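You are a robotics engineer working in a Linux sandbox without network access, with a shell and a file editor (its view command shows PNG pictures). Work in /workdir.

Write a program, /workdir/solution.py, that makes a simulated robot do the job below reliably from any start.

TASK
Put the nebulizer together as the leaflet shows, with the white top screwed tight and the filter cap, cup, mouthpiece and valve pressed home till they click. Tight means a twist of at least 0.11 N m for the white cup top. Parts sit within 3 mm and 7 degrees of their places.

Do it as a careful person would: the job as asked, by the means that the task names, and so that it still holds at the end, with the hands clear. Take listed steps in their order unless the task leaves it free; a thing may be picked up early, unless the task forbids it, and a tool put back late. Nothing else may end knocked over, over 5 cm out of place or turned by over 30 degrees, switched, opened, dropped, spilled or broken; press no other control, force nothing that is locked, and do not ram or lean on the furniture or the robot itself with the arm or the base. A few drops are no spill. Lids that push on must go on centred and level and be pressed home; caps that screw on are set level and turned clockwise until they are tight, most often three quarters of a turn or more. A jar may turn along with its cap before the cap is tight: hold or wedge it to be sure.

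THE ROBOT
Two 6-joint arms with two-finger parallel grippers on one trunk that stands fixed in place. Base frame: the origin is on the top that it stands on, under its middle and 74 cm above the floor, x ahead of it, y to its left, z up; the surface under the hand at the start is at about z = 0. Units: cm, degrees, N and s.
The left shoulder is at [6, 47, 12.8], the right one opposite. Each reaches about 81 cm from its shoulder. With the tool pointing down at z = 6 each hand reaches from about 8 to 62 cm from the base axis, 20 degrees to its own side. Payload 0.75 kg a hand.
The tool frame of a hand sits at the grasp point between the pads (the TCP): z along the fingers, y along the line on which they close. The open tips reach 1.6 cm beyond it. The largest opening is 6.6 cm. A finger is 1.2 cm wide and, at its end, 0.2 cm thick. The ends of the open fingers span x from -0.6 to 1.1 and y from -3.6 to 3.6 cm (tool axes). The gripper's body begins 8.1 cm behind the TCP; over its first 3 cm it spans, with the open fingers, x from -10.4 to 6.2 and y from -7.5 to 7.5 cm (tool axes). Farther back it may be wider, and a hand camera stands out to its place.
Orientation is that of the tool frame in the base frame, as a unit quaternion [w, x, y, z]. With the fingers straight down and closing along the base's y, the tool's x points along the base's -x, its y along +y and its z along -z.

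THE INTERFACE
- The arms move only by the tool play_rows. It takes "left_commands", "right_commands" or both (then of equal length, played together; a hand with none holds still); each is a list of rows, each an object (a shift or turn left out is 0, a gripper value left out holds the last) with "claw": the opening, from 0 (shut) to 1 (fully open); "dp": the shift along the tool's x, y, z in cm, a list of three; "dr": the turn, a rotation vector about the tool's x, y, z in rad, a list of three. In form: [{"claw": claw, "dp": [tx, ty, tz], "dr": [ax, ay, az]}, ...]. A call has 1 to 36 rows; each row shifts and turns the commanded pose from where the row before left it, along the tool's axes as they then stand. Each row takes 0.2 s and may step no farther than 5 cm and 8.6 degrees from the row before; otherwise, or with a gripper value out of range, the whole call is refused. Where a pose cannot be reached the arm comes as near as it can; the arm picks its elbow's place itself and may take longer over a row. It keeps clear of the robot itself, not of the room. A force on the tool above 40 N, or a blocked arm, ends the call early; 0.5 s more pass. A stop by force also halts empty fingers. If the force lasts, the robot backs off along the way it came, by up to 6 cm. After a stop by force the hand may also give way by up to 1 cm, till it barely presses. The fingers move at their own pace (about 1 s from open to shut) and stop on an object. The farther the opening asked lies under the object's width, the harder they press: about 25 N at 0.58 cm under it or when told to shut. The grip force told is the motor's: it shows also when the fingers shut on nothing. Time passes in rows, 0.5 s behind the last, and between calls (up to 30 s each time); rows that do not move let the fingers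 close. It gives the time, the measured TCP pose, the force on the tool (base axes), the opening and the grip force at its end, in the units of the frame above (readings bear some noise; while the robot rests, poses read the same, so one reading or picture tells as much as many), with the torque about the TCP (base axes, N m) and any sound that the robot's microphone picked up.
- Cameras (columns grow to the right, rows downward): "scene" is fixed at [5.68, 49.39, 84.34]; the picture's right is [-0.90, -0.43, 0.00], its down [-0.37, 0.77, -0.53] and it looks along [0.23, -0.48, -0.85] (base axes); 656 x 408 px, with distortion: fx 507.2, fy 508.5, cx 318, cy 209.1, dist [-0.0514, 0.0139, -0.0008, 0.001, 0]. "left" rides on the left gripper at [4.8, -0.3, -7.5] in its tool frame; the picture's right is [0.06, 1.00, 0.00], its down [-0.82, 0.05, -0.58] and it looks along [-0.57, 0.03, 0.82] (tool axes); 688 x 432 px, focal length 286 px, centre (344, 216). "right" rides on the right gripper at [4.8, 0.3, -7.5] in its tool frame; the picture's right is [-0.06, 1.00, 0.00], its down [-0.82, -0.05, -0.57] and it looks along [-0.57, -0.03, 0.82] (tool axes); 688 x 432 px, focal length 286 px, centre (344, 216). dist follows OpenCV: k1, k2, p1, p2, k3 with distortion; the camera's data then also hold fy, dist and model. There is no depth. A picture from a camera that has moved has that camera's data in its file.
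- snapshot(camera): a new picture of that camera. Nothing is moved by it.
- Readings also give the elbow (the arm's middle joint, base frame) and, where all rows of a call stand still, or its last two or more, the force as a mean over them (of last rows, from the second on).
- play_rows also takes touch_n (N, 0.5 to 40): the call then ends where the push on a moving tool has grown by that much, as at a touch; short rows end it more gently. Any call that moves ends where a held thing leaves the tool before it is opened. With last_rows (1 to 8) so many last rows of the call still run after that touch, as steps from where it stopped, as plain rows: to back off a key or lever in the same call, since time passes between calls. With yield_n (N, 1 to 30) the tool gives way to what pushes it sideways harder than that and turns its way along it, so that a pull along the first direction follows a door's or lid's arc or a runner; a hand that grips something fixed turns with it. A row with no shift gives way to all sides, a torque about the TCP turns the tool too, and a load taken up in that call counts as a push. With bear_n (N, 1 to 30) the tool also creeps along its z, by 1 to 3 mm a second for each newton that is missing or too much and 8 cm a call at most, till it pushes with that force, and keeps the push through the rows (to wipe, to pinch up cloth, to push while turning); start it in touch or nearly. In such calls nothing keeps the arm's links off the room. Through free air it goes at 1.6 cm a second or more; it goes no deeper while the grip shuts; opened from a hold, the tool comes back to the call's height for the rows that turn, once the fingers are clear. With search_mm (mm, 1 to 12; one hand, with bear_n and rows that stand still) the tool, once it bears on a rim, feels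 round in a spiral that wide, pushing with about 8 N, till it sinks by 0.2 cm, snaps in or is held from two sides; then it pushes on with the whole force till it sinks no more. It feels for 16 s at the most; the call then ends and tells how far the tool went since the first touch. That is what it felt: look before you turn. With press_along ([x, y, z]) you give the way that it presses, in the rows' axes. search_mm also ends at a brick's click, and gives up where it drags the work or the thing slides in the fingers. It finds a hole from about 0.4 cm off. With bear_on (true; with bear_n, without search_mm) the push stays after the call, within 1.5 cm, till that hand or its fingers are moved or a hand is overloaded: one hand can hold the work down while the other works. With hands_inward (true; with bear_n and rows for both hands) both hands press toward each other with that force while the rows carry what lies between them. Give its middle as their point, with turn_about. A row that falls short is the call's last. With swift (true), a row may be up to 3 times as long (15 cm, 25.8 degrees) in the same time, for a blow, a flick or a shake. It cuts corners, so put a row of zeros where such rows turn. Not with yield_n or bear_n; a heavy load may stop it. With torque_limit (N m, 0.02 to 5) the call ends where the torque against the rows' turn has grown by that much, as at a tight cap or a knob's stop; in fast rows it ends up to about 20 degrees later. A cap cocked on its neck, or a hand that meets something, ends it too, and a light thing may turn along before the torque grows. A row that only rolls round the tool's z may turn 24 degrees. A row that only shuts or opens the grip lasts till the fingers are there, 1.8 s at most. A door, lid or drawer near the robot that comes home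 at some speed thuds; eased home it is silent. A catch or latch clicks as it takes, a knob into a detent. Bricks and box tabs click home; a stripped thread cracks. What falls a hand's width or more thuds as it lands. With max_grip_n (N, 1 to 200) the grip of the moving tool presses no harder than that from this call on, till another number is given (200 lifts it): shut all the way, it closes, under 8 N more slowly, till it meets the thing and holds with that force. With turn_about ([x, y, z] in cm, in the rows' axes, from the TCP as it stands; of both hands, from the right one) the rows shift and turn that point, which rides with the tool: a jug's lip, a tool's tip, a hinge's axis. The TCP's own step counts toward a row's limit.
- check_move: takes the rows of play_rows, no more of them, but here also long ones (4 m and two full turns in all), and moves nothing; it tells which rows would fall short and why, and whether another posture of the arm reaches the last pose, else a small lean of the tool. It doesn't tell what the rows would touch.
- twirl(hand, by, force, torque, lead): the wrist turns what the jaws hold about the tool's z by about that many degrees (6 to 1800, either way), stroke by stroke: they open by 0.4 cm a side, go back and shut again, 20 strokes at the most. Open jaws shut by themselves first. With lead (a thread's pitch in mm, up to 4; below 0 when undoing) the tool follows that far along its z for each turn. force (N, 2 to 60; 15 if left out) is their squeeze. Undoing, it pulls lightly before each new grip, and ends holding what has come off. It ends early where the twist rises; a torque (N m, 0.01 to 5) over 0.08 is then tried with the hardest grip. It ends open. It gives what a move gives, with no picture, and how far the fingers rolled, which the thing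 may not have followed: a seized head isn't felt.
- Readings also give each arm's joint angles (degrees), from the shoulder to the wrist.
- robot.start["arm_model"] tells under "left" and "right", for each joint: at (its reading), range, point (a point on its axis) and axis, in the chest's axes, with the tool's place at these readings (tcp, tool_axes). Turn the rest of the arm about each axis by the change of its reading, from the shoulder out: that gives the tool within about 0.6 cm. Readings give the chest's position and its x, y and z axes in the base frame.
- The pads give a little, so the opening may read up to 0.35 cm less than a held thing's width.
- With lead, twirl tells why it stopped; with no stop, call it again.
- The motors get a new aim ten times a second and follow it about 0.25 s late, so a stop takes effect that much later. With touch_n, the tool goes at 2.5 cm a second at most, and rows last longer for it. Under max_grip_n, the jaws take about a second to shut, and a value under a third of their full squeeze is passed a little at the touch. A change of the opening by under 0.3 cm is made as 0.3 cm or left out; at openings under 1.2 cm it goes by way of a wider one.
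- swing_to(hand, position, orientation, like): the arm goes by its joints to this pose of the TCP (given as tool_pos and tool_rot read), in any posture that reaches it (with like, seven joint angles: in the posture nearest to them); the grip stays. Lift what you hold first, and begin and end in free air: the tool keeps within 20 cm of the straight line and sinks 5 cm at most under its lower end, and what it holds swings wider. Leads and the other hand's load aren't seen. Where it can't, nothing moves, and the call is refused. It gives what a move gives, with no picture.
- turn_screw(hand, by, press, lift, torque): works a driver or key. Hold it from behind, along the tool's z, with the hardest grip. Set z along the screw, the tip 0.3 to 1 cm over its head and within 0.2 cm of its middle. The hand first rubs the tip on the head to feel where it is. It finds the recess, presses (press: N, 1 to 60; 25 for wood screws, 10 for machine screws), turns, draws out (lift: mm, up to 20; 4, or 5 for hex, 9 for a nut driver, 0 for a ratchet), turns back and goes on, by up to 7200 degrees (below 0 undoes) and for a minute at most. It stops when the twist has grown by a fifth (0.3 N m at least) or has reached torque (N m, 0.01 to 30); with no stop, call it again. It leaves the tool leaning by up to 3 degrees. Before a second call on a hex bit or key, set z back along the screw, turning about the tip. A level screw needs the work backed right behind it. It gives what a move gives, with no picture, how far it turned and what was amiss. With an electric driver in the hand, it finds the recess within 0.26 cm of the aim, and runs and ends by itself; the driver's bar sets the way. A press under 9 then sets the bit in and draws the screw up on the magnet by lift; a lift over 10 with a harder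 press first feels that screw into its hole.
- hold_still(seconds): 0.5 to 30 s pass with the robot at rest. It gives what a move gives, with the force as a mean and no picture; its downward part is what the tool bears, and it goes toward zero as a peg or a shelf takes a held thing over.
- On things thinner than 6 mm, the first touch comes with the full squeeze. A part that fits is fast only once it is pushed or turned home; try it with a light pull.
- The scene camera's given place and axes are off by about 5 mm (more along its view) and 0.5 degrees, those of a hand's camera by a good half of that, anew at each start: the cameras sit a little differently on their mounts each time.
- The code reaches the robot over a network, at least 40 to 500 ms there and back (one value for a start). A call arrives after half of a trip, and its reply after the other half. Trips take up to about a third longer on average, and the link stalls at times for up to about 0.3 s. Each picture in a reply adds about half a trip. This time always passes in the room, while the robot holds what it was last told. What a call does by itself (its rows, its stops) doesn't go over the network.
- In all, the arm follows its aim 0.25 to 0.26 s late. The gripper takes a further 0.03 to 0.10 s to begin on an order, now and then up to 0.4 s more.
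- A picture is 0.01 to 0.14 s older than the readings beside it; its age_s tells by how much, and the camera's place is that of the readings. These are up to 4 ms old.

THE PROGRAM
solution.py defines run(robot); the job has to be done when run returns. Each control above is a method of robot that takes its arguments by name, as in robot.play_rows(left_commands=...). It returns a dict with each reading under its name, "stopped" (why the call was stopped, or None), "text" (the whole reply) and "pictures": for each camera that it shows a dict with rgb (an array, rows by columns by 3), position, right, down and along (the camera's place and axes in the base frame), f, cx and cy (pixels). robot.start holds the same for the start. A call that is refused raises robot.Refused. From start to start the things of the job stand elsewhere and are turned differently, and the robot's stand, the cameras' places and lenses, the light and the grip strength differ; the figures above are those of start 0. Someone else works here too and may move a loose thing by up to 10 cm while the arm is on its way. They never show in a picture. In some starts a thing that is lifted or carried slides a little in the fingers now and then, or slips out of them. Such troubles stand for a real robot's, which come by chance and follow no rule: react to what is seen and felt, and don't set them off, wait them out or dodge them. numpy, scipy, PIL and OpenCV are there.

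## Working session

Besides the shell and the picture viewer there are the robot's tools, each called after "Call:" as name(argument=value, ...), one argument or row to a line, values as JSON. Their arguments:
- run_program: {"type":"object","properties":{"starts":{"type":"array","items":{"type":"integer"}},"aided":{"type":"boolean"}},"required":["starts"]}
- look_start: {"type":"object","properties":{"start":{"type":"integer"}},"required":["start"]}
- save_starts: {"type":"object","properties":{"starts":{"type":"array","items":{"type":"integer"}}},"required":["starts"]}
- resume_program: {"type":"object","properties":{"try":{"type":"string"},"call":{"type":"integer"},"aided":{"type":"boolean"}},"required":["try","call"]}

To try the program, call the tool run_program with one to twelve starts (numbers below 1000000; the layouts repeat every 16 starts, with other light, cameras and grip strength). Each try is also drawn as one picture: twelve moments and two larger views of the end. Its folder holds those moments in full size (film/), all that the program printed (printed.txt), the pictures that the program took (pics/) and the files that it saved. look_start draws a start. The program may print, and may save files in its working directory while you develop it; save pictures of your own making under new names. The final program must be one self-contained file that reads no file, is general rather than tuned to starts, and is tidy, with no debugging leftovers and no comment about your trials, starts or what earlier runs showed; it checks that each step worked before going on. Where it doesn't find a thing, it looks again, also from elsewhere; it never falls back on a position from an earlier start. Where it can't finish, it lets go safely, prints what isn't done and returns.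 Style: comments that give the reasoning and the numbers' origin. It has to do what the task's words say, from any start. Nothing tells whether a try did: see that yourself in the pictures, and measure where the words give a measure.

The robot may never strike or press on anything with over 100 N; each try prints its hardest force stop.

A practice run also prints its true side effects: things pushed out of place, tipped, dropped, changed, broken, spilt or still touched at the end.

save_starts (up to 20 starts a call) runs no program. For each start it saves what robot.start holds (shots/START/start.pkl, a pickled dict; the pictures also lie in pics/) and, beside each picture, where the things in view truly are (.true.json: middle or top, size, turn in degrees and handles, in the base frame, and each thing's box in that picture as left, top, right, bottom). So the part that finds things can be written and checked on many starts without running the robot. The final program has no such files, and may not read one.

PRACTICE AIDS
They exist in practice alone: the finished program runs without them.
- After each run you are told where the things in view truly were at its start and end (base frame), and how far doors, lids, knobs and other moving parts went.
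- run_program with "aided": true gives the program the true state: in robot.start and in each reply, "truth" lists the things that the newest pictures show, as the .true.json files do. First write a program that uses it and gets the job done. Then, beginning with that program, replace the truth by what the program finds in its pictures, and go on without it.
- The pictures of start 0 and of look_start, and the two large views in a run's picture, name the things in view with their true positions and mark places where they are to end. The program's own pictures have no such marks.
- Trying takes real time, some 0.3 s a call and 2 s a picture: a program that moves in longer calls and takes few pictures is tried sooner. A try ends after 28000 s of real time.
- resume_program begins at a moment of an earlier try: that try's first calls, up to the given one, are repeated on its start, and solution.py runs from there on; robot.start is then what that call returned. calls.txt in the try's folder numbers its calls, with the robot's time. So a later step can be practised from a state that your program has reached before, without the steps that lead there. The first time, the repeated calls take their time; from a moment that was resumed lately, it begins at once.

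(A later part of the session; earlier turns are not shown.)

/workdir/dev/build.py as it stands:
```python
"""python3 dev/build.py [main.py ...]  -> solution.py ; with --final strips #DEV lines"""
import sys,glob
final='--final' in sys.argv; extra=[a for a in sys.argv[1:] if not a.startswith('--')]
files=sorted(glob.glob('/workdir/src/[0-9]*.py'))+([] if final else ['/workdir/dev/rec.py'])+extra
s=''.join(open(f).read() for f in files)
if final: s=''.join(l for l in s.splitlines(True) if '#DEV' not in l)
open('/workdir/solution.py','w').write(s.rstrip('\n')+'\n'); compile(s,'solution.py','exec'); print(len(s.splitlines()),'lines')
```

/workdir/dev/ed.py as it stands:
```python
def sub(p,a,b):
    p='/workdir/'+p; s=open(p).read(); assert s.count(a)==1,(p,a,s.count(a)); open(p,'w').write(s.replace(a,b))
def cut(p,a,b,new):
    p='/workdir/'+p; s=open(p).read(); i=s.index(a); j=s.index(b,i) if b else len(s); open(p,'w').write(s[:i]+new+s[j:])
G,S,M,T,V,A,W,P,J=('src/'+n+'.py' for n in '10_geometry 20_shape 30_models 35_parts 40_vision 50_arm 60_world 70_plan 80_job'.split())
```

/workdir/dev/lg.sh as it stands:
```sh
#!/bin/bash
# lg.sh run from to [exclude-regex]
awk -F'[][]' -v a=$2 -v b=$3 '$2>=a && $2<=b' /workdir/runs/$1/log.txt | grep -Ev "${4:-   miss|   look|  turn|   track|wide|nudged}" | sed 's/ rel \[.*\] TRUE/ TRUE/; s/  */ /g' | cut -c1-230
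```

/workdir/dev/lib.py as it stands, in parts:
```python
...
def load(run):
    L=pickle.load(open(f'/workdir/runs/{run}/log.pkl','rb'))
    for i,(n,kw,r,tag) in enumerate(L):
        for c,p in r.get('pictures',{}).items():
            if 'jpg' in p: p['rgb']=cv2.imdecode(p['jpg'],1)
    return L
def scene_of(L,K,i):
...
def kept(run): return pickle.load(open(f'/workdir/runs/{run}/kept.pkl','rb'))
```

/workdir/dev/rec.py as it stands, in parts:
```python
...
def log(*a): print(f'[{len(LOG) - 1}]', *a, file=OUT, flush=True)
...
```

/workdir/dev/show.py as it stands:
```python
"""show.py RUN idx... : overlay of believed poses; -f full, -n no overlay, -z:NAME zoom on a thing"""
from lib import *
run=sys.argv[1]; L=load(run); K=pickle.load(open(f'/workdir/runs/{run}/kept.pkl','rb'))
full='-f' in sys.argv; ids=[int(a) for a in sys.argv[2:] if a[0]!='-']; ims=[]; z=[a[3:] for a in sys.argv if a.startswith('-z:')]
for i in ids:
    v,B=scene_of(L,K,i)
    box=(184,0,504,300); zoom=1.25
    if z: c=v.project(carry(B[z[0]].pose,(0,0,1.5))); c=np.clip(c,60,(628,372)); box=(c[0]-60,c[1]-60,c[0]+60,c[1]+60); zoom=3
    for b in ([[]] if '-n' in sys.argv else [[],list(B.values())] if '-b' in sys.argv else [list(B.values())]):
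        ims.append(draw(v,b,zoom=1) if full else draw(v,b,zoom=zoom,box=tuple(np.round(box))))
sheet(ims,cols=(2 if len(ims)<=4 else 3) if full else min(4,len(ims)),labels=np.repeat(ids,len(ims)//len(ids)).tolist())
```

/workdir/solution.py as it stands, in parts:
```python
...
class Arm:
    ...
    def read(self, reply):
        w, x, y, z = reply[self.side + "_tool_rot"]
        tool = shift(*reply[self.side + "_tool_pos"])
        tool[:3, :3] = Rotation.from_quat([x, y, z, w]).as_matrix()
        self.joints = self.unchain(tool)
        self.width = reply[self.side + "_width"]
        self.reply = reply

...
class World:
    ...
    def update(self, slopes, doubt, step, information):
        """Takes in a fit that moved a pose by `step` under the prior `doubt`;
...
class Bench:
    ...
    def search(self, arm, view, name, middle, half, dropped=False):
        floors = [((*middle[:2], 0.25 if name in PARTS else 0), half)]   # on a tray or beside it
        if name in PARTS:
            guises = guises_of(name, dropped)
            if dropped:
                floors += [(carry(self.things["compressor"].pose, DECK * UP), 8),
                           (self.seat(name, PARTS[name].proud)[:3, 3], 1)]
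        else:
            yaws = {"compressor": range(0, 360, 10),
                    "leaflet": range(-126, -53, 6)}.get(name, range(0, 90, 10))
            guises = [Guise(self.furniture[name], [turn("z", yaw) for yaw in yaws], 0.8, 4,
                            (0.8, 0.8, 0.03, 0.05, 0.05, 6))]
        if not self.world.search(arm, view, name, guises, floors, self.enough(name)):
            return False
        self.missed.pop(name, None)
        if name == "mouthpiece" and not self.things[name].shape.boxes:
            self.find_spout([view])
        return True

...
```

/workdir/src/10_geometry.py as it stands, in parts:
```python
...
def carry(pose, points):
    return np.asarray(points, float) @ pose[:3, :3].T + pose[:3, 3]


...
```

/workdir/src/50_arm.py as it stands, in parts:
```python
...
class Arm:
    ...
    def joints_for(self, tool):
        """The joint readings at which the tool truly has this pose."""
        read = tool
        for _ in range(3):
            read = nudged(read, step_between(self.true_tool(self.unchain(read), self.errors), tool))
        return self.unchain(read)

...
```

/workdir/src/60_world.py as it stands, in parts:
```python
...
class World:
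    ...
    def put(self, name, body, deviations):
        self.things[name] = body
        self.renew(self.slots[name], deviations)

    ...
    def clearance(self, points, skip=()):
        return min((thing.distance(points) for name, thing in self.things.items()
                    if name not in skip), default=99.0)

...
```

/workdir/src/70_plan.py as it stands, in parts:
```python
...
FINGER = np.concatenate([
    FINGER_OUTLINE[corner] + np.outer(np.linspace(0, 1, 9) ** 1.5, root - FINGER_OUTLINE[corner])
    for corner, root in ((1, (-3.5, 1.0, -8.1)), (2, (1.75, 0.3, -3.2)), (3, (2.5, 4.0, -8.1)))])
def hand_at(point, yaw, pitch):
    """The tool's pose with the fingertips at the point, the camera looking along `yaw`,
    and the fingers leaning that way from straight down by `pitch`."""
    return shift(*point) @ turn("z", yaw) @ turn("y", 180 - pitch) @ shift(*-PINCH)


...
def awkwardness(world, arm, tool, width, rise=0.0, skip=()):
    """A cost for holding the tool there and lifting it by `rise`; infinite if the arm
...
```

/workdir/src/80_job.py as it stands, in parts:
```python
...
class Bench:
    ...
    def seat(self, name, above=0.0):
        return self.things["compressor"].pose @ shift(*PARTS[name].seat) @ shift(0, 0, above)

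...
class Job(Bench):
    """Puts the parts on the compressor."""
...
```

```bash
        self.world.put_on(name, "compressor", Body(part.shape, pose), (0.1, 0.1, 0.15, 1.5, 1.5, 2))
        if arm.clicked:
            self.sink(name)
        self.release(arm)
        report(self, name)  #DEV

    def sink(self, name):
        """After its click a part is to be looked for at its seat's height."""
        self.things[name].pose[2, 3] = self.seat(name)[2, 3]
        self.world.loosen(["compressor", name], JOSTLED)

    def press(self, name):
        """Presses a part that would not click in the grip, from above with the fingertips."""
        part, (width, depth) = PARTS[name], CLICKING[name]
        arm, yaw, pitch = best_reach(self.world, self.seat(name, part.height)[:3, 3], width, [0], name)
        log('press', name, arm.side, pitch)  #DEV
        # Leaning fingertips touch a flat top with their lower corners.
        touch = np.array([0.05 + 0.04 * min(pitch, 10) * (depth == 0), 0, 0.1 - depth])

        def above(height):
            rim = carry(self.things[name].pose, part.height * UP)
            rim[2] = self.seat(name, part.proud + part.height + height)[2, 3]
            return hand_at(rim, yaw, pitch) @ shift(*-touch)
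        self.go(arm, above(depth + 2.8))
        self.watch(arm, name)
        arm.jaws(width, max_grip_n=200)
        for height in (1.7, 1.0, 0.45):
            arm.move(above(depth + height), pace=0.6)
            self.look(arm)
            log('   miss', step_between(above(depth + height), arm.tool))  #DEV
        arm.line_up(above(depth + 0.45))
        arm.move(above(0), pace=0.3)
        log('   on', step_between(above(0), arm.tool))  #DEV
        arm.bear_down(45, part.proud + 0.35 + max(step_between(above(0), arm.tool)[2], 0))
        self.world.loosen([name], (0.05, 0.05, 0.1, 1, 1, 2))
        if arm.clicked:
            self.sink(name)
        arm.rise(depth + 2.5)
        arm.jaws(WIDEST)
        self.look(arm)
        report(self, name)  #DEV
        if not arm.clicked:
            raise Trouble(f"the {name} did not click")

    def screw(self):
        """Turns the top clockwise, stroke by stroke, till it is tight.

        The cup's square foot keeps the cup from turning along. The wrist's friction reads
        about 0.05 N m, give or take half of that; 0.18 N m more is well above the 0.11 N m
        that the task asks for, and well below what turns the compressor on the table."""
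        swing = 54   # to either side; the thread has two turns of 3 mm, and up to one is idle
        arm, yaw, pitch = best_reach(self.world, self.seat("top", 0.8)[:3, 3], WIDEST,
                                     [-swing, 0, swing], "top")
        log('screw', arm.side, pitch)  #DEV

        def at(angle, height):
            return hand_at(self.seat("top", 0.8 + height)[:3, 3], yaw + angle, pitch)
        self.go(arm, at(swing, 5.5))
        arm.jaws(WIDEST)
        for height in (3, 0.6):
            self.watch(arm, "top")
            arm.move(at(swing, height), pace=0.8)
        for _ in range(14):
            self.watch(arm, "top")
            arm.move(at(swing, 0), pace=0.6)
            level = step_between(at(swing, 0), arm.tool)[2] - 0.08
            log('   miss', step_between(at(swing, 0), arm.tool))  #DEV
            arm.jaws(0, max_grip_n=9)
            angle, gain = swing, 0
            while angle > -swing and not self.tight:
                angle -= 12 if gain < 0.06 else 2.5
                arm.move(at(angle, level + 0.3 * (angle - swing) / 360), free=False)
                self.twists.append(-arm.tool[:3, 2] @ arm.reply[arm.side + "_torque"])
                idle = np.median(self.twists[:18])
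                gain = self.twists[-1] - idle
                self.tight = np.mean(self.twists[-2:]) - idle > 0.18
                log('   turn', angle, '%.3f %.3f' % (self.twists[-1], gain), step_between(at(angle, 0), arm.tool), arm.width, arm.reply[arm.side + '_gripper_force'])  #DEV
            arm.relax()
            arm.jaws(WIDEST)
            self.world.loosen(["top"], (0.05, 0.05, 0.15, 1, 1, 0))
            self.world.loosen(["compressor", "top"], JOSTLED)
            self.look(arm)
            report(self, 'top')  #DEV
            if self.tight:
                break
            arm.follow([arm.joints_for(at(back, 0.6)) for back in np.arange(angle, swing + 1, 6)])
        arm.rise(4.5)
        self.look(arm)
        if not self.tight:
            raise Trouble("the top did not get tight")

    def sits(self, name, play=0.0):
        """Whether the part is within the task's 3 mm and 7 degrees of its seat,
        or no more than `play` above that."""
        off, period = inverse(self.seat(name)) @ self.things[name].pose, PARTS[name].period
        log('   off', name, off[:3, 3], round(tilt_of(off), 1), round(heading(off[:, 0]), 1))  #DEV
        off[2, 3] -= np.clip(off[2, 3], 0, play)
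        return (name not in self.missed and np.linalg.norm(off[:3, 3]) < 0.3 and tilt_of(off) < 7
                and (not period or abs(wrapped(heading(off[:, 0]), period)) < 7))

    def fast(self, name):
        return self.tight if name == "top" else any(arm.clicked for arm in self.arms)

    def find_missed(self, name):
        """Finds what the work on this part needs, and what else may have got in its way."""
        for other in [*FURNITURE, *PARTS]:
            needed = other in (name, "compressor")
            if other in self.missed and (needed or not (other in self.sought or self.holder())):
                if not self.find(other, self.missed[other]) and needed:
                    raise Hopeless(f"the {other} was not found")

    def fit(self, name):
        """One attempt to bring a part home from wherever it is."""
        part = PARTS[name]
        play = 1.5 * part.proud
        self.find_missed(name)
        if not (self.holder() or self.fast(name) or self.sits(name, play)):
            if tilt_of(self.things[name].pose) > 8:
                self.stand_up(name)
                raise Trouble(f"the {name} had fallen over")
            self.bring(name)
        if self.holder():
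            self.place(self.holder())
        if not self.fast(name):
            self.confirm(name, play)
            if name == "top":
                self.screw()
            if name in CLICKING:
                self.press(name)
        self.confirm(name)
        del self.things[name]
        self.furniture["compressor"] = self.furniture["compressor"].joined(part.shape, part.seat)
        self.things["compressor"].shape = self.furniture["compressor"]
        self.fitted.append(name)
        self.sought -= set(self.things)
        for arm in self.arms:
            arm.clicked = False

    def confirm(self, name, play=0.0):
        """Makes sure that the part sits; heights show best in slanting pictures."""
        if not self.sits(name, play) and name not in self.missed:
            self.world.loosen([name], (0.1, 0.1, 0.2, 1, 1, 2))
            self.look_round(name, 20, slant=40, asides=(-30, 30))
            report(self, name)  #DEV
        if not self.sits(name, play):
            raise Trouble(f"the {name} does not sit right")

    def recover(self, name):
        """After a mishap: eases off, frees the fingers, and notes a part that has fallen."""
        for arm in set(self.arms) - self.parked:
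            with suppress(Trouble):
                arm.relax()
            if not arm.load:
                arm.jaws(min(arm.width + 0.6, WIDEST))
            if not (name in self.things or self.holder()):
                self.missed.setdefault(name, arm.tool[:3, 3] * (1, 1, 0))

    def assemble(self):
        self.survey()
        for name in self.things: report(self, name)  #DEV
        for name in PARTS:
            attempts = 8
            while name not in self.fitted:
                log('== fit', name, attempts)  #DEV
                try:
                    self.fit(name)
                except Trouble as trouble:
                    print(name, 'TROUBLE', trouble); log('TROUBLE', trouble)  #DEV
                    self.recover(name)
                    attempts -= 1
                    if not attempts or isinstance(trouble, Hopeless):
                        raise

    def withdraw(self):
        """Puts back what a hand still holds, and draws both hands clear."""
        for arm in sorted(self.arms, key=lambda arm: arm in self.parked):
            if arm.load:
                with suppress(Trouble):
                    self.set_down(arm, arm.load.source)
            with suppress(Trouble):
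                self.park(arm)


def run(robot):
    job = Job(robot)
    try:
        job.assemble()
        print("The nebulizer is put together.")
    except Trouble as trouble:
        undone = ", ".join(name for name in PARTS if name not in job.fitted)
        print(f"Stopped, because {trouble}. Not fitted: {undone}.")
    job.withdraw()
E
cat > /tmp/e.py <<'E'
import sys; sys.path.insert(0,'/workdir/dev')
from ed import *
sub(A,'''def camera_pose(picture):''','''class Hopeless(Trouble):
    """Trying again would not help."""


def camera_pose(picture):''')
sub('dev/rec.py',"things={n: b.pose.copy() for n, b in job.things.items()},","things={n: b.pose.copy() for n, b in job.things.items()}, fitted=list(job.fitted),")
sub('dev/rec.py',"    rel = inverse(job.things['compressor'].pose) @ P\n","")
sub('dev/rec.py',"'rel', rel[:3, 3], ","")
sub('dev/lib.py',"    if len(k['things'])>=3 and i>22:\n","    for n in k.get('fitted',()): SH['compressor']=SH['compressor'].joined(PARTS[n].shape,PARTS[n].seat)\n    for n,p in k['things'].items():\n        if tilt_of(p)>25: SH[n]=fallen_shape(n)\n    if 'fitted' not in k and len(k['things'])>=3 and i>22:\n")
E
python3 /tmp/e.py; python3 dev/build.py; python3 -m pyflakes solution.py 2>&1 | head; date
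```

```text
1896 lines
python3.13: No module named pyflakes
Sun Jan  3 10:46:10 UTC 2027
```

```bash
cd /workdir && cat > /tmp/e.py <<'E'
import sys; sys.path.insert(0,'/workdir/dev')
from ed import *
sub(J,'if name == "mouthpiece" and not self.things[name].shape.boxes:','if name == "mouthpiece" and self.things[name].shape is guises[0].shape:')
E
python3 /tmp/e.py; python3 dev/build.py; cat > dev/names.py <<'E'
"""crude undefined/unused-name check"""
import ast,builtins,sys,collections
src=open('/workdir/solution.py').read(); t=ast.parse(src)
defs=set(dir(builtins)); uses=collections.Counter(); attrs=collections.Counter(); funcs=set()
for n in ast.walk(t):
    if isinstance(n,ast.Name): (uses.update([n.id]) if isinstance(n.ctx,ast.Load) else defs.add(n.id))
    elif isinstance(n,(ast.FunctionDef,ast.ClassDef)): defs.add(n.name); funcs.add(n.name)
    elif isinstance(n,ast.arg): defs.add(n.arg)
    elif isinstance(n,ast.alias): defs.add((n.asname or n.name).split('.')[0])
    elif isinstance(n,ast.ExceptHandler) and n.name: defs.add(n.name)
    elif isinstance(n,ast.Attribute): attrs[n.attr]+=1
print('undefined',set(uses)-defs); print('unused',{d for d in defs-set(dir(builtins)) if not uses[d] and not attrs[d]})
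print('long',[i+1 for i,l in enumerate(src.split('\n')) if len(l)>100 and '#DEV' not in l][:60])
E
python3 dev/names.py
```

```text
1896 lines
undefined set()
unused {'run', '__getattr__'}
long [129, 236, 789, 1036, 1207, 1211, 1260, 1298, 1611, 1658, 1660, 1680, 1864, 1868, 1876, 1883, 1884, 1890]
```

Call:
run_program(
  starts=[0,1,2,9],
  aided=true,
)

```text
start 0: the program ran to its end; ended at 440 s after 239 calls; force stops 0; side effects: none; picture: runs/013_start0/film.png
truly, at the start (base frame, cm): nebulizer compressor middle [30.8, 6.6, 4.6], turned -15.0 degrees; air filter middle [29.4, 35.2, 1.4], turned -66.0 degrees; green baffle middle [28.4, -11.4, 2.9], turned -86.0 degrees; blue filter cap middle [32.2, 28.8, 1.6], turned -66.0 degrees; nebulizer cup middle [37.2, 34.8, 3.3], turned -66.0 degrees; white cup top middle [35.9, -11.2, 2.1], turned -86.0 degrees; clear mouthpiece middle [35.5, -18.9, 2.7], turned -86.0 degrees; orange valve middle [28.2, -19.0, 1.3], turned -86.0 degrees; gray peg tray middle [32.7, -15.1, 1.0], turned -86.0 degrees; small gray tray middle [34.0, 33.4, 0.6], turned -66.0 degrees; nebulizer leaflet middle [60.1, 11.2, 13.3], turned -82.0 degrees
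truly, at the end (base frame, cm): nebulizer compressor middle [30.5, 6.5, 4.6], turned -11.0 degrees; green baffle middle [33.9, 5.9, 12.3], turned -60.0 degrees; blue filter cap middle [26.1, 7.4, 9.0], turned -77.0 degrees; nebulizer cup middle [33.9, 5.9, 10.7], turned -102.0 degrees; white cup top middle [35.9, -11.2, 2.1], turned -86.0 degrees; clear mouthpiece middle [35.5, -18.9, 2.7], turned -86.0 degrees; orange valve middle [28.2, -19.0, 1.3], turned -86.0 degrees; small gray tray middle [34.0, 33.4, 0.6], turned -66.0 degrees; gray peg tray middle [32.7, -15.1, 1.0], turned -86.0 degrees
filter TROUBLE the filter does not sit right
filter TROUBLE the filter is not as it was seen
baffle TROUBLE the baffle does not sit right
baffle TROUBLE no hand can bring the baffle to its place
baffle TROUBLE no hand can bring the baffle to its place
baffle TROUBLE no hand can bring the baffle to its place
baffle TROUBLE no hand can bring the baffle to its place
baffle TROUBLE no hand can bring the baffle to its place
baffle TROUBLE no hand can bring the baffle to its place
baffle TROUBLE no hand can bring the baffle to its place
Stopped, because no hand can bring the baffle to its place. Not fitted: baffle, top, mouthpiece, valve.

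start 1: the program ran to its end; ended at 308 s after 185 calls; force stops 0; side effects: none; picture: runs/013_start1/film.png
truly, at the start (base frame, cm): nebulizer compressor middle [32.7, 7.8, 4.6], turned 77.0 degrees; air filter middle [28.2, 34.0, 1.4], turned -93.0 degrees; green baffle middle [33.4, -13.4, 2.9], turned -98.0 degrees; blue filter cap middle [27.9, 27.0, 1.6], turned -93.0 degrees; nebulizer cup middle [35.0, 30.1, 3.3], turned -93.0 degrees; white cup top middle [40.7, -14.8, 2.1], turned -98.0 degrees; clear mouthpiece middle [38.7, -22.3, 2.7], turned -98.0 degrees; orange valve middle [31.6, -20.7, 1.3], turned -98.0 degrees; gray peg tray middle [36.7, -18.0, 1.0], turned -98.0 degrees; small gray tray middle [31.5, 30.3, 0.6], turned -93.0 degrees; nebulizer leaflet middle [57.9, 17.6, 13.3], turned -94.0 degrees
truly, at the end (base frame, cm): nebulizer compressor middle [32.7, 7.8, 4.6], turned 77.0 degrees; green baffle middle [33.4, -13.4, 2.9], turned -98.0 degrees; blue filter cap middle [31.6, 3.4, 9.0], turned -178.0 degrees; nebulizer cup middle [33.5, 11.2, 10.7], turned -104.0 degrees; white cup top middle [40.7, -14.8, 2.1], turned -98.0 degrees; clear mouthpiece middle [38.7, -22.3, 2.7], turned -98.0 degrees; orange valve middle [31.6, -20.7, 1.3], turned -98.0 degrees; blue pajama top middle [33.7, 61.9, 3.0], its own corners (two of the hem, then the upper outer ends) [[36.2, 62.9, 1.2], [33.9, 63.7, 0.1], [27.5, 70.5, 0.1], [36.7, 52.0, 1.6]], the middle of its top edge [28.6, 59.9, 0.2], 22% lying open; small gray tray middle [31.5, 30.3, 0.6], turned -93.0 degrees; gray peg tray middle [36.7, -18.0, 1.0], turned -98.0 degrees
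baffle TROUBLE no hand can bring the baffle to its place
baffle TROUBLE no hand can bring the baffle to its place
baffle TROUBLE no hand can bring the baffle to its place
baffle TROUBLE no hand can bring the baffle to its place
baffle TROUBLE no hand can bring the baffle to its place
baffle TROUBLE no hand can bring the baffle to its place
baffle TROUBLE no hand can bring the baffle to its place
baffle TROUBLE no hand can bring the baffle to its place
Stopped, because no hand can bring the baffle to its place. Not fitted: baffle, top, mouthpiece, valve.

start 2: the program ran to its end; ended at 772 s after 483 calls; force stops 0; side effects: none; picture: runs/013_start2/film.png
truly, at the start (base frame, cm): nebulizer compressor middle [36.2, -7.9, 4.6], turned 104.0 degrees; air filter middle [28.7, 18.7, 1.4], turned -96.0 degrees; green baffle middle [29.5, -26.5, 2.9], turned -91.0 degrees; blue filter cap middle [27.9, 11.7, 1.6], turned -96.0 degrees; nebulizer cup middle [35.3, 14.5, 3.3], turned -96.0 degrees; white cup top middle [37.0, -26.9, 2.1], turned -91.0 degrees; clear mouthpiece middle [36.0, -34.5, 2.7], turned -91.0 degrees; orange valve middle [28.7, -34.0, 1.3], turned -91.0 degrees; blue pajama top middle [33.7, 46.9, 3.0], its own corners (two of the hem, then the upper outer ends) [[36.2, 47.9, 1.2], [33.9, 48.7, 0.1], [27.5, 55.5, 0.1], [36.7, 37.0, 1.6]], the middle of its top edge [28.7, 44.9, 0.2], 22% lying open; gray peg tray middle [33.4, -30.5, 1.0], turned -91.0 degrees; nebulizer leaflet middle [60.7, -9.9, 13.3], turned -92.0 degrees; small gray tray middle [31.8, 14.8, 0.6], turned -96.0 degrees
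truly, at the end (base frame, cm): nebulizer compressor middle [35.1, -7.8, 4.6], turned 103.0 degrees; blue filter cap middle [36.1, -12.2, 9.0], turned -173.0 degrees; nebulizer cup middle [34.4, -4.4, 10.7], turned -80.0 degrees; white cup top middle [34.4, -4.4, 14.2], turned -59.0 degrees; clear mouthpiece middle [35.7, -4.2, 16.2], turned 99.0 degrees; orange valve middle [34.3, -4.5, 18.7], turned -68.0 degrees; blue pajama top middle [33.7, 46.9, 3.0], its own corners (two of the hem, then the upper outer ends) [[36.2, 47.9, 1.2], [33.9, 48.7, 0.1], [27.5, 55.5, 0.1], [36.7, 37.0, 1.6]], the middle of its top edge [28.7, 44.9, 0.2], 22% lying open; gray peg tray middle [33.3, -30.6, 1.0], turned -91.0 degrees; small gray tray middle [31.8, 14.8, 0.6], turned -96.0 degrees
filter TROUBLE something has been moved
The nebulizer is put together.

start 9: the program ran to its end; ended at 746 s after 370 calls; force stops 0; side effects: none; picture: runs/013_start9/film.png
truly, at the start (base frame, cm): nebulizer compressor middle [38.3, 9.2, 4.6], turned -80.0 degrees; air filter middle [30.1, 34.9, 1.4], turned -80.0 degrees; green baffle middle [29.6, -11.2, 2.9], turned -76.0 degrees; blue filter cap middle [31.3, 28.0, 1.6], turned -80.0 degrees; nebulizer cup middle [37.6, 32.7, 3.3], turned -80.0 degrees; white cup top middle [37.0, -9.6, 2.1], turned -76.0 degrees; clear mouthpiece middle [38.0, -17.3, 2.7], turned -76.0 degrees; orange valve middle [30.8, -18.6, 1.3], turned -76.0 degrees; gray peg tray middle [34.5, -14.1, 1.0], turned -76.0 degrees; small gray tray middle [34.1, 32.1, 0.6], turned -80.0 degrees; nebulizer leaflet middle [61.1, 17.7, 13.3], turned -95.0 degrees
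truly, at the end (base frame, cm): nebulizer compressor middle [38.0, 9.4, 4.6], turned -82.0 degrees; green baffle middle [38.5, 6.0, 12.3], turned -66.0 degrees; blue filter cap middle [37.3, 13.9, 9.0], turned -122.0 degrees; nebulizer cup middle [38.5, 6.0, 10.7], turned -82.0 degrees; white cup top middle [38.5, 6.0, 14.8], turned -6.0 degrees; clear mouthpiece middle [38.0, -17.3, 2.7], turned -76.0 degrees; orange valve middle [30.8, -18.7, 1.3], turned -76.0 degrees; blue pajama top middle [33.7, 61.9, 3.0], its own corners (two of the hem, then the upper outer ends) [[36.2, 62.9, 1.2], [33.9, 63.7, 0.1], [27.5, 70.5, 0.1], [36.7, 52.0, 1.6]], the middle of its top edge [28.6, 59.9, 0.2], 22% lying open; small gray tray middle [34.1, 32.1, 0.6], turned -80.0 degrees; gray peg tray middle [34.5, -14.1, 1.0], turned -76.0 degrees
top TROUBLE something has been moved
top TROUBLE something has been moved
top TROUBLE something has been moved
top TROUBLE something has been moved
top TROUBLE something has been moved
top TROUBLE something has been moved
top TROUBLE something has been moved
top TROUBLE something has been moved
Stopped, because something has been moved. Not fitted: top, mouthpiece, valve.
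```

```bash
cd /workdir; X='   miss|  turn|wide|nudged|push |   in '; n=$(grep -m1 "TROUBLE" runs/013_start0/log.txt | sed 's/\[\([0-9]*\)\].*/\1/'); dev/lg.sh 013_start0 $((n-14)) $((n+22)) "$X" | cut -c1-170; echo; n=$(grep -m1 "TROUBLE the baffle" runs/013_start0/log.txt | sed 's/\[\([0-9]*\)\].*/\1/'); dev/lg.sh 013_start0 $((n-10)) $n "$X"| cut -c1-170; echo;  n=$(grep -m1 "TROUBLE" runs/013_start9/log.txt | sed 's/\[\([0-9]*\)\].*/\1/'); dev/lg.sh 013_start9 $((n-12)) $((n+10)) "$X" | cut -c1-170
```

```text
[56] look left compr=0.81 right=0.98 top=0.97
[56] track 1.0 [-0.04 -0. -0.06 0.03 0.21 -0. ] w 1.42 4.1
[56] rest [ 0.08 -0.07 -0.13 0.1 0.02 0.04]
[58] look left compr=0.92 right=0.91 filte=0.25 top=0.97 mouth=0.77
[60] look left compr=0.87 right=0.90 filte=0.52 top=0.96 mouth=0.81
[60] EST filter [26.06 7.78 7.67] yaw -34.4 tilt 0.1 TRUE [26.3, 7.2, 8.8] yaw -94.0 tilt 0 z [7.8, 9.8]
[60] off filter [ 0.21 0.61 -0.13] 0.1 -22.7
[63] look left compr=0.89 right=0.97 filte=0.64 baffl=1.00 top=0.98 mouth=0.82 valve=0.88
[65] look left compr=0.93 left =1.00 right=0.90 filte=0.64 cap=1.00 top=0.97 mouth=0.88
[65] EST filter [26.06 7.79 7.67] yaw -34.4 tilt 0.1 TRUE [26.3, 7.2, 8.8] yaw -94.0 tilt 0 z [7.8, 9.8]
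[65] off filter [ 0.21 0.6 -0.14] 0.1 -22.6
[65] TROUBLE the filter does not sit right
[67] == fit filter 7
[67] off filter [ 0.21 0.6 -0.14] 0.1 -22.6
[67] EST filter [26.06 7.79 7.67] yaw -34.4 tilt 0.0 TRUE [26.3, 7.2, 8.8] yaw -94.0 tilt 0 z [7.8, 9.8]
[67] plan 1.36 left 0
[70] look left compr=0.93 right=0.78 filte=0.52 top=0.96
[70] TROUBLE the filter is not as it was seen
[72] == fit filter 6
[72] -- find filter [26.06 7.79 7.67]
[75] look left compr=0.86 right=0.97 baffl=1.00 top=0.95 mouth=0.87 valve=1.00
[75] search filter [61, 60, 60] (array([25.82, 7.32, 7.81]), 0)
[77] look left compr=0.96 right=0.98 filte=0.83 baffl=0.98 top=0.98 mouth=0.90 valve=1.00
[79] look left compr=0.94 left =1.00 right=1.00 filte=1.00 cap=1.00 top=0.97
[79] EST filter [25.82 7.3 7.79] yaw 0.0 tilt 0.6 TRUE [26.3, 7.2, 8.8] yaw -94.0 tilt 0 z [7.8, 9.8]
[79] off filter [ 0.06 0.07 -0.02] 0.6 11.8
[79] off filter [ 0.06 0.07 -0.02] 0.6 11.8
[79] off filter [ 0.06 0.07 -0.02] 0.6 11.8
[79] off filter [ 0.06 0.07 -0.02] 0.6 11.8
[79] off filter [ 0.06 0.07 -0.02] 0.6 11.8
[79] == fit cap 8
[79] off cap [ 1.47 22.41 -7.4 ] 0.1 11.8
[79] EST cap [31.75 28.88 0.41] yaw -0.0 tilt 0.0 TRUE [32.2, 28.8, 1.6] yaw -66.0 tilt 0 z [0.4, 2.9]
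[79] plan 0.75 left 0
[82] look left left =1.00 cap=0.96 cup=0.88
[84] look left left =1.00 cap=0.98 cup=0.90
[86] look left left =1.00 cap=0.98 cup=0.97

[213] look left compr=0.89 right=0.92 top=0.97 mouth=0.76 valve=0.95
[213] track 0.85 [ 0.48 -0. -0.2 0.09 7.84 -0.04] w 1.15 17.0
[213] rest [ 0.14 -0.17 0.04 5.69 5.15 0.05]
[215] look left compr=0.90 right=0.91 baffl=0.92 top=0.94 valve=0.96
[217] look left compr=0.88 right=0.96 baffl=0.88 top=0.94 valve=1.00
[217] EST baffle [33.06 6.33 9.82] yaw 28.8 tilt 7.5 TRUE [33.9, 5.9, 12.3] yaw -60.0 tilt 0 z [9.8, 14.8]
[217] off baffle [-0.42 0.29 0.02] 7.4 40.2
[220] look left compr=0.89 right=0.94 baffl=0.83 top=0.99 mouth=0.89 valve=1.00
[222] look left compr=0.94 left =1.00 right=1.00 baffl=0.77
[222] EST baffle [33.07 6.32 9.81] yaw 28.8 tilt 6.4 TRUE [33.9, 5.9, 12.3] yaw -60.0 tilt 0 z [9.8, 14.8]
[222] off baffle [-0.42 0.28 0.01] 6.4 40.2
[222] TROUBLE the baffle does not sit right

[236] look right compr=0.82 left =0.95
[236] track 0.95 [-0.08 -0.01 0.04 -0.13 0.29 0.07] w 4.84 18.8
[236] rest [ 0.02 0.03 -0.05 -0.13 0.12 0.17]
[238] look right compr=0.85 left =0.95 top=0.98
[240] look right compr=0.93 left =1.00 top=0.90
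[240] EST top [39.34 5.64 13.04] yaw 48.7 tilt 0.1 TRUE [38.7, 5.7, 14.8] yaw -24.0 tilt 0 z [13.1, 16.5]
[240] off top [-0.05 0.03 0.54] 0.1 130.2
[240] off top [-0.05 0.03 0.54] 0.1 130.2
[240] screw left 0
[244] look left compr=0.84 left =0.99 right=1.00 top=0.32
[244] TROUBLE something has been moved
[246] == fit top 7
[246] -- find top [39.35 5.67 13.04]
[248] look left compr=0.13 right=0.98 valve=1.00
[248] search top [102] (array([39.39, 5.7 , 13.11]), 0)
[250] look left compr=0.95 right=0.94 top=0.88 mouth=0.94 valve=1.00
[252] look left compr=0.89 left =0.67 right=1.00 top=0.88 mouth=0.92 valve=1.00
[252] EST top [39.39 5.54 13.05] yaw -0.0 tilt 0.2 TRUE [38.7, 5.7, 14.8] yaw -24.0 tilt 0 z [13.1, 16.5]
[252] off top [0.05 0. 0.52] 0.1 81.4
[252] off top [0.05 0. 0.52] 0.1 81.4
[252] off top [0.05 0. 0.52] 0.1 81.4
[252] screw left 0
```

```bash
cd /workdir && cat > dev/pushes.py <<'E'
import re,glob,sys
for f in sorted(glob.glob(f'/workdir/runs/{sys.argv[1]}_*/log.txt')):
    out=[];last=None;snap=False;name=''
    for l in open(f):
        if '== fit' in l: name=l.split()[3]
        if '] press' in l: out.append('PRESS')
        if 'snap' in l: snap=True
        if ' push ' in l: last=re.findall(r'-?\d+\.?\d*(?:e-?\d+)?',l.split('push')[1])
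        elif last and '#' not in l:
            if snap or float(last[3])>20 or ' pushed' in l: out.append(f"{name[:5]}{'' if snap else ' NO'} d{last[0]},{last[1]},{last[2]} F{float(last[3]):.0f}/{float(last[-2]):.0f}")
            last=None;snap=False
    print(f.split('/')[3][9:],' | '.join(out))
E
python3 dev/pushes.py 013
```

```text
0 cap d-0.03,0.04,-0.18 F23/23 | cup d0.02,0.05,-0.15 F23/20
1 cap d0.04,0.03,-0.16 F9/18 | cup NO d-0.14,0.1,-0.83 F25/20 | PRESS | cup d-0.02,0.01,-0.24 F16/20
2 cap d-0.19,-0.14,-0.25 F20/17 | cup d-0.11,0.14,-0.34 F24/20 | mouth d-0.13,-0.02,-0.52 F36/30 | valve d-0.08,-0.11,-0.44 F27/15
9 cap d-0.04,0.1,-0.14 F24/17 | cup d-0.07,0.14,-0.15 F24/21
```

```bash
cd /workdir/dev && cat >> lib.py <<'E'
def job_at(run,i,L=None,K=None):
    L=L or load(run); K=K or kept(run); i=max(j for j in K if j<=i)
    class R: start=L[0][2]
    job=Job(R); v,B=scene_of(L,K,i)
    for n in K[i]['things']: job.world.put(n,B[n],(.05,.05,.05,.2,.2,.2))
    job.furniture['compressor']=B['compressor'].shape
    for arm in job.arms:
        j=max((j for j in K if j<=i and K[j]['side']==arm.side),default=None)
        if j: arm.errors=K[j]['errors'].copy(); arm.joints=arm.joints_for(K[j]['tool']); arm.width=K[j]['width']
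        arm.fence=job.things.get('leaflet')
    return job,v
E
cat > q2.py <<'E'
from lib import *
job,v=job_at('013_start1',999); w=job.world; name='baffle'
for pose,rise in ((job.things[name].pose,3),(job.seat(name),4.8)):
  for arm in job.arms:
    print(arm.side,[round(min(awkwardness(w,arm,pose@hand_at((0,0,3.9),y,p),2.8,rise,[name]) for y in range(0,360,10)),1) for p in (0,10,20,28,36)])
for p in (0,10,20,28):
    f=carry(job.seat(name)@hand_at((0,0,3.9),0,p),np.concatenate([(FINGER+(0,1.4,0))*(1,s,1) for s in (1,-1)])); print(p,w.clearance(f,[name]))
E
python3 q2.py; python3 show.py 013_start9 244 248 -b
```

```text
left [inf, inf, inf, np.float64(0.7), np.float64(0.7)]
right [np.float64(0.2), np.float64(0.2), np.float64(0.2), np.float64(0.3), np.float64(0.4)]
left [np.float64(1.3), np.float64(1.3), np.float64(1.2), inf, inf]
right [inf, inf, inf, inf, inf]
0 0.23620621683661266
10 0.23943165499182628
20 0.24567572599430929
28 0.14887661145208533
```

View /tmp/a.png

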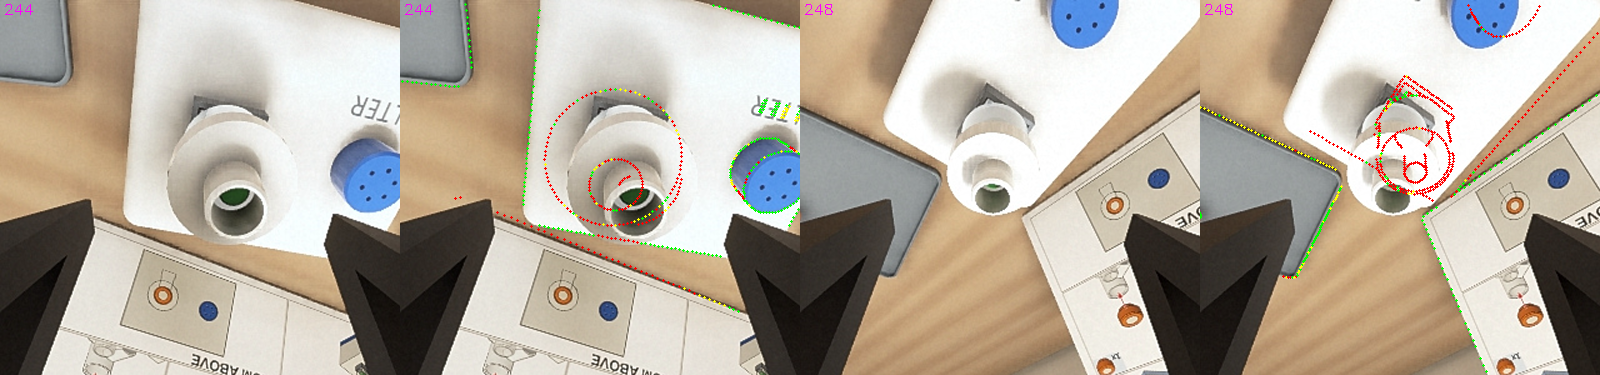

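```bash
cd /workdir && wc -l src/*.py && cat src/00* src/10_geometry.py src/20_shape.py 2>/dev/null
```

```text
   82 src/10_geometry.py
  172 src/20_shape.py
  216 src/30_models.py
   37 src/35_parts.py
  185 src/40_vision.py
  270 src/50_arm.py
  175 src/60_world.py
  145 src/70_plan.py
  575 src/80_job.py
 1857 total
import copy
from collections import namedtuple
from contextlib import suppress
from functools import partial
from itertools import product

import cv2
import numpy as np
from scipy.spatial.transform import Rotation

UP = np.array([0.0, 0.0, 1.0])


# --------------------------------------------------------------------------
# Geometry. Poses are 4 x 4 matrices; lengths are in cm, angles in degrees.
# --------------------------------------------------------------------------

def shift(x, y, z):
    pose = np.eye(4)
    pose[:3, 3] = x, y, z
    return pose


def turn(axis, degrees):
    """A turn about "x", "y" or "z"."""
    i, j = {"x": (1, 2), "y": (2, 0), "z": (0, 1)}[axis]
    cos, sin = np.cos(np.radians(degrees)), np.sin(np.radians(degrees))
    pose = np.eye(4)
    pose[i, i], pose[i, j], pose[j, i], pose[j, j] = cos, -sin, sin, cos
    return pose


def inverse(pose):
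    result = np.eye(4)
    result[:3, :3] = pose[:3, :3].T
    result[:3, 3] = -pose[:3, :3].T @ pose[:3, 3]
    return result


def carry(pose, points):
    return np.asarray(points, float) @ pose[:3, :3].T + pose[:3, 3]


def nudged(pose, step):
    """The pose shifted by step[:3] and turned about its origin by step[3:]."""
    result = pose.copy()
    result[:3, :3] = Rotation.from_rotvec(step[3:], degrees=True).as_matrix() @ pose[:3, :3]
    result[:3, 3] += step[:3]
    return result


def step_between(first, second):
    """The step for which nudged(first, step) is second."""
    turned = Rotation.from_matrix(second[:3, :3] @ first[:3, :3].T)
    return np.r_[second[:3, 3] - first[:3, 3], turned.as_rotvec(degrees=True)]


def step_count(step, length, angle):
    """Into how many pieces a step must be cut to keep each under a length and an angle."""
    return int(max(np.linalg.norm(step[:3]) / length, np.linalg.norm(step[3:]) / angle)) + 1


def heading(vector):
    return float(np.degrees(np.arctan2(vector[1], vector[0])))


def tilt_of(pose):
    return float(np.degrees(np.arccos(np.clip(pose[2, 2], -1, 1))))


def wrapped(angle, period=360.0):
    return (angle + period / 2) % period - period / 2


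def lattice(xs, ys, zs):
    return np.array([(x, y, z) for x in xs for y in ys for z in zs], float)


def unit(vectors):
    return vectors / (np.linalg.norm(vectors, axis=-1, keepdims=True) + 1e-12)


# --------------------------------------------------------------------------
# Models of the things: the edges that they show and the solids that hide edges.
# --------------------------------------------------------------------------

# How an edge looks: a channel of View, and whether that channel is higher (1)
# or lower (-1) inside the edge than outside it; 0 allows either.
BRIGHT, DARK, EITHER = (0, 1), (0, -1), (0, 0)
BLUE, ORANGE, GREEN, GRAY = (1, 1), (1, -1), (2, 1), (3, 1)
WHITE, PALE = (4, 1), (4, 0)
SOLID = -1   # the inner radius of a tube that has no bore


def loop(radius, core, spacing):
    """Points and outward normals round a rectangle of half sizes `core`,
    grown by `radius`: a circle if the core is 0, a rectangle if the radius is."""
    points, normals = [], []
    for quarter in range(4):
        out, along = turn("z", 90 * quarter)[:3, :2].T
        depth, length = core if quarter % 2 == 0 else core[::-1]
        count = int(2 * length / spacing)
        for share in (np.arange(count) + 0.5) / max(count, 1):
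            points.append(out * (depth + radius) + along * length * (2 * share - 1))
            normals.append(out)
        count = int(np.ceil(1.5 * radius / spacing))
        for angle in (np.arange(count) + 0.5) / max(count, 1) * np.pi / 2:
            normal = out * np.cos(angle) + along * np.sin(angle)
            points.append(out * depth + along * length + normal * radius)
            normals.append(normal)
    return np.array(points), np.array(normals)


class Shape:
    """A thing in its own frame: origin in the middle of its foot, z up."""

    def __init__(self):
        self.edges, self.tubes, self.boxes = [], [], []

    def joined(self, other, offset=(0, 0, 0)):
        """One shape of this and another, which stands at `offset`."""
        offset = np.array(offset, float)

        def moved(seen_from, eye):
            points, *rest = seen_from(eye - offset)
            return points + offset, *rest
        shape = Shape()
        shape.edges = self.edges + [(partial(moved, edge), look) for edge, look in other.edges]
        shape.tubes = self.tubes + [(low + offset[2], high + offset[2], inner, outer, at + offset[:2])
                                    for low, high, inner, outer, at in other.tubes]
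        shape.boxes = self.boxes + [(low + offset, high + offset) for low, high in other.boxes]
        return shape

    def rim(self, z, radius, look, side="all", at=(0, 0), core=(0, 0), hole=False,
            spacing=0.16):
        """A level edge. It may count only where its wall faces the eye ("near")
        or faces away ("far"). A "crease" is a near edge whose wall is seen
        broadly enough to be told from the wall's other edge."""
        points, normals = loop(radius, core, spacing)
        points = points + (*at, z)
        normals = -normals if hole else normals
        tangents = np.cross(UP, normals)
        low, high = {"all": (-2, 2), "near": (0, 2), "far": (-2, 0), "crease": (0.17, 2)}[side]

        def seen_from(eye):
            facing = np.sum(unit(eye - points) * normals, 1)
            return points, tangents, normals, (facing > low) & (facing <= high)
        self.edges.append((seen_from, look))

    def line(self, first, last, outward, look, spacing=0.16):
        first, last = np.array(first, float), np.array(last, float)
        count = int(np.ceil(np.linalg.norm(last - first) / spacing))
        points = first + np.outer((np.arange(count) + 0.5) / count, last - first)
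        fixed = (points, np.tile(unit(last - first), (count, 1)),
                 np.tile(np.array(outward, float), (count, 1)), np.ones(count, bool))
        self.edges.append((lambda eye: fixed, look))

    def flanks(self, low, high, radius, look, at=(0, 0)):
        """The two outlines of an upright cylinder."""
        count = int(np.ceil((high - low) / 0.25))
        heights = np.tile(low + (np.arange(count) + 0.5) / count * (high - low), 2)

        def seen_from(eye):
            offset = eye[:2] - at
            distance = np.hypot(*offset)
            spread = np.arccos(radius / max(distance, radius))
            angles = np.arctan2(offset[1], offset[0]) + np.repeat([spread, -spread], count)
            normals = np.c_[np.cos(angles), np.sin(angles), np.zeros(2 * count)]
            points = normals * radius + (*at, 0) + np.outer(heights, UP)
            broad = distance > radius + 0.1 * abs(eye[2] - high)
            return points, np.tile(UP, (2 * count, 1)), normals, np.full(2 * count, broad)
        self.edges.append((seen_from, look))

    def shoulder(self, z, core, rounding, look, spacing):
        """The outline of a rounded upper edge whose middle line lies at z."""
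        middles, outward = loop(0, core, spacing)
        tangents = np.cross(UP, outward)

        def seen_from(eye):
            level, height = np.sum((eye - middles) * outward, 1), eye[2] - z
            angle = np.arctan2(height, level) - np.arccos(
                np.minimum(rounding / np.hypot(level, height), 1))
            normals = outward * np.cos(angle)[:, None] + np.outer(np.sin(angle), UP)
            return middles + z * UP + rounding * normals, tangents, normals, angle > 0.05
        self.edges.append((seen_from, look))

    def stub(self, root, end, look, count):
        """The outline of a convex stub between two rings of points."""
        middle, tangents = end.mean(0), unit(np.roll(end, -1, 0) - np.roll(end, 1, 0))
        outward = unit(end - middle)
        walls = np.cross(np.roll(end, -1, 0) - end, end - root)
        walls *= np.sign(walls[0] @ outward[0])
        face = unit(np.cross(outward[0], tangents[0]))
        face *= np.sign(face @ (end[0] - root[0]))
        shares = np.tile((np.arange(count) + 0.5) / count, 2)[:, None]

        def seen_from(eye):
            facing = np.sum((eye - end) * walls, 1) > 0
            change = facing.astype(int) - np.roll(facing, 1)
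            at = np.repeat([change.argmax(), change.argmin()], count)
            return (np.r_[end, root[at] + shares * (end - root)[at]],
                    np.r_[tangents, unit(end - root)[at]], np.r_[outward + face, outward[at]],
                    np.r_[facing != ((eye - middle) @ face > 0), change[at] != 0])
        self.edges.append((seen_from, look))

    def prism(self, ring, low, high, look):
        """The outline of an upright prism, from whichever side it is seen."""
        for end in (low, high):
            self.stub(ring + (low + high) / 2 * UP, ring + end * UP, look,
                      int((high - low) / 0.32) + 1)

    def tube(self, low, high, inner, outer, at=(0, 0)):
        self.tubes.append((low, high, inner, outer, np.array(at, float)))

    def box(self, low, high):
        self.boxes.append((np.array(low, float), np.array(high, float)))

    def outline(self, eye):
        """Points, tangents, outward normals, whether each counts, and its look."""
        pieces = [(*piece, np.tile(look, (len(piece[0]), 1)))
                  for piece, look in ((seen_from(eye), look) for seen_from, look in self.edges)]
        return [np.concatenate(column) for column in zip(*pieces)]

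    def hides(self, eye, points, grow):
        """Which points lie behind the solids, these being grown by `grow`."""
        rays = eye - points + 1e-9
        hidden = np.zeros(len(points), bool)
        for low, high in self.boxes:
            ends = np.stack([(low - grow - points) / rays, (high + grow - points) / rays])
            hidden |= np.maximum(ends.min(0).max(1), 0) < np.minimum(ends.max(0).min(1), 1)
        for low, high, inner, outer, at in self.tubes:
            ends = (np.array([[low - grow], [high + grow]]) - points[:, 2]) / rays[:, 2]
            enter, leave = np.maximum(ends.min(0), 0), np.minimum(ends.max(0), 1)
            flat, way = points[:, :2] - at, rays[:, :2]
            closest = np.clip(-np.sum(flat * way, 1) / np.sum(way * way, 1), enter, leave)
            radii = np.linalg.norm(flat + way * np.stack([closest, enter, leave])[..., None], axis=2)
            hidden |= (enter < leave) & (radii[0] < outer + grow) & (radii.max(0) > inner - grow)
        return hidden

    def hull(self):
        """Points on the solids' edges."""
        rings = [loop(outer, (0, 0), 0.3)[0] + (*at, z)
                 for low, high, _, outer, at in self.tubes for z in (low, high)]
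        return np.concatenate(rings + [lattice(*zip(low, high)) for low, high in self.boxes])

    def distance(self, points):
        """How far the nearest of the points is from the solids."""
        gaps = [np.maximum(low - points, points - high) for low, high in self.boxes]
        for low, high, inner, outer, at in self.tubes:
            polar = np.c_[np.linalg.norm(points[:, :2] - at, axis=1), points[:, 2]]
            gaps.append(np.maximum((inner, low) - polar, polar - (outer, high)))
        return min((np.linalg.norm(np.maximum(gap, 0), axis=1).min() for gap in gaps), default=99.0)
```

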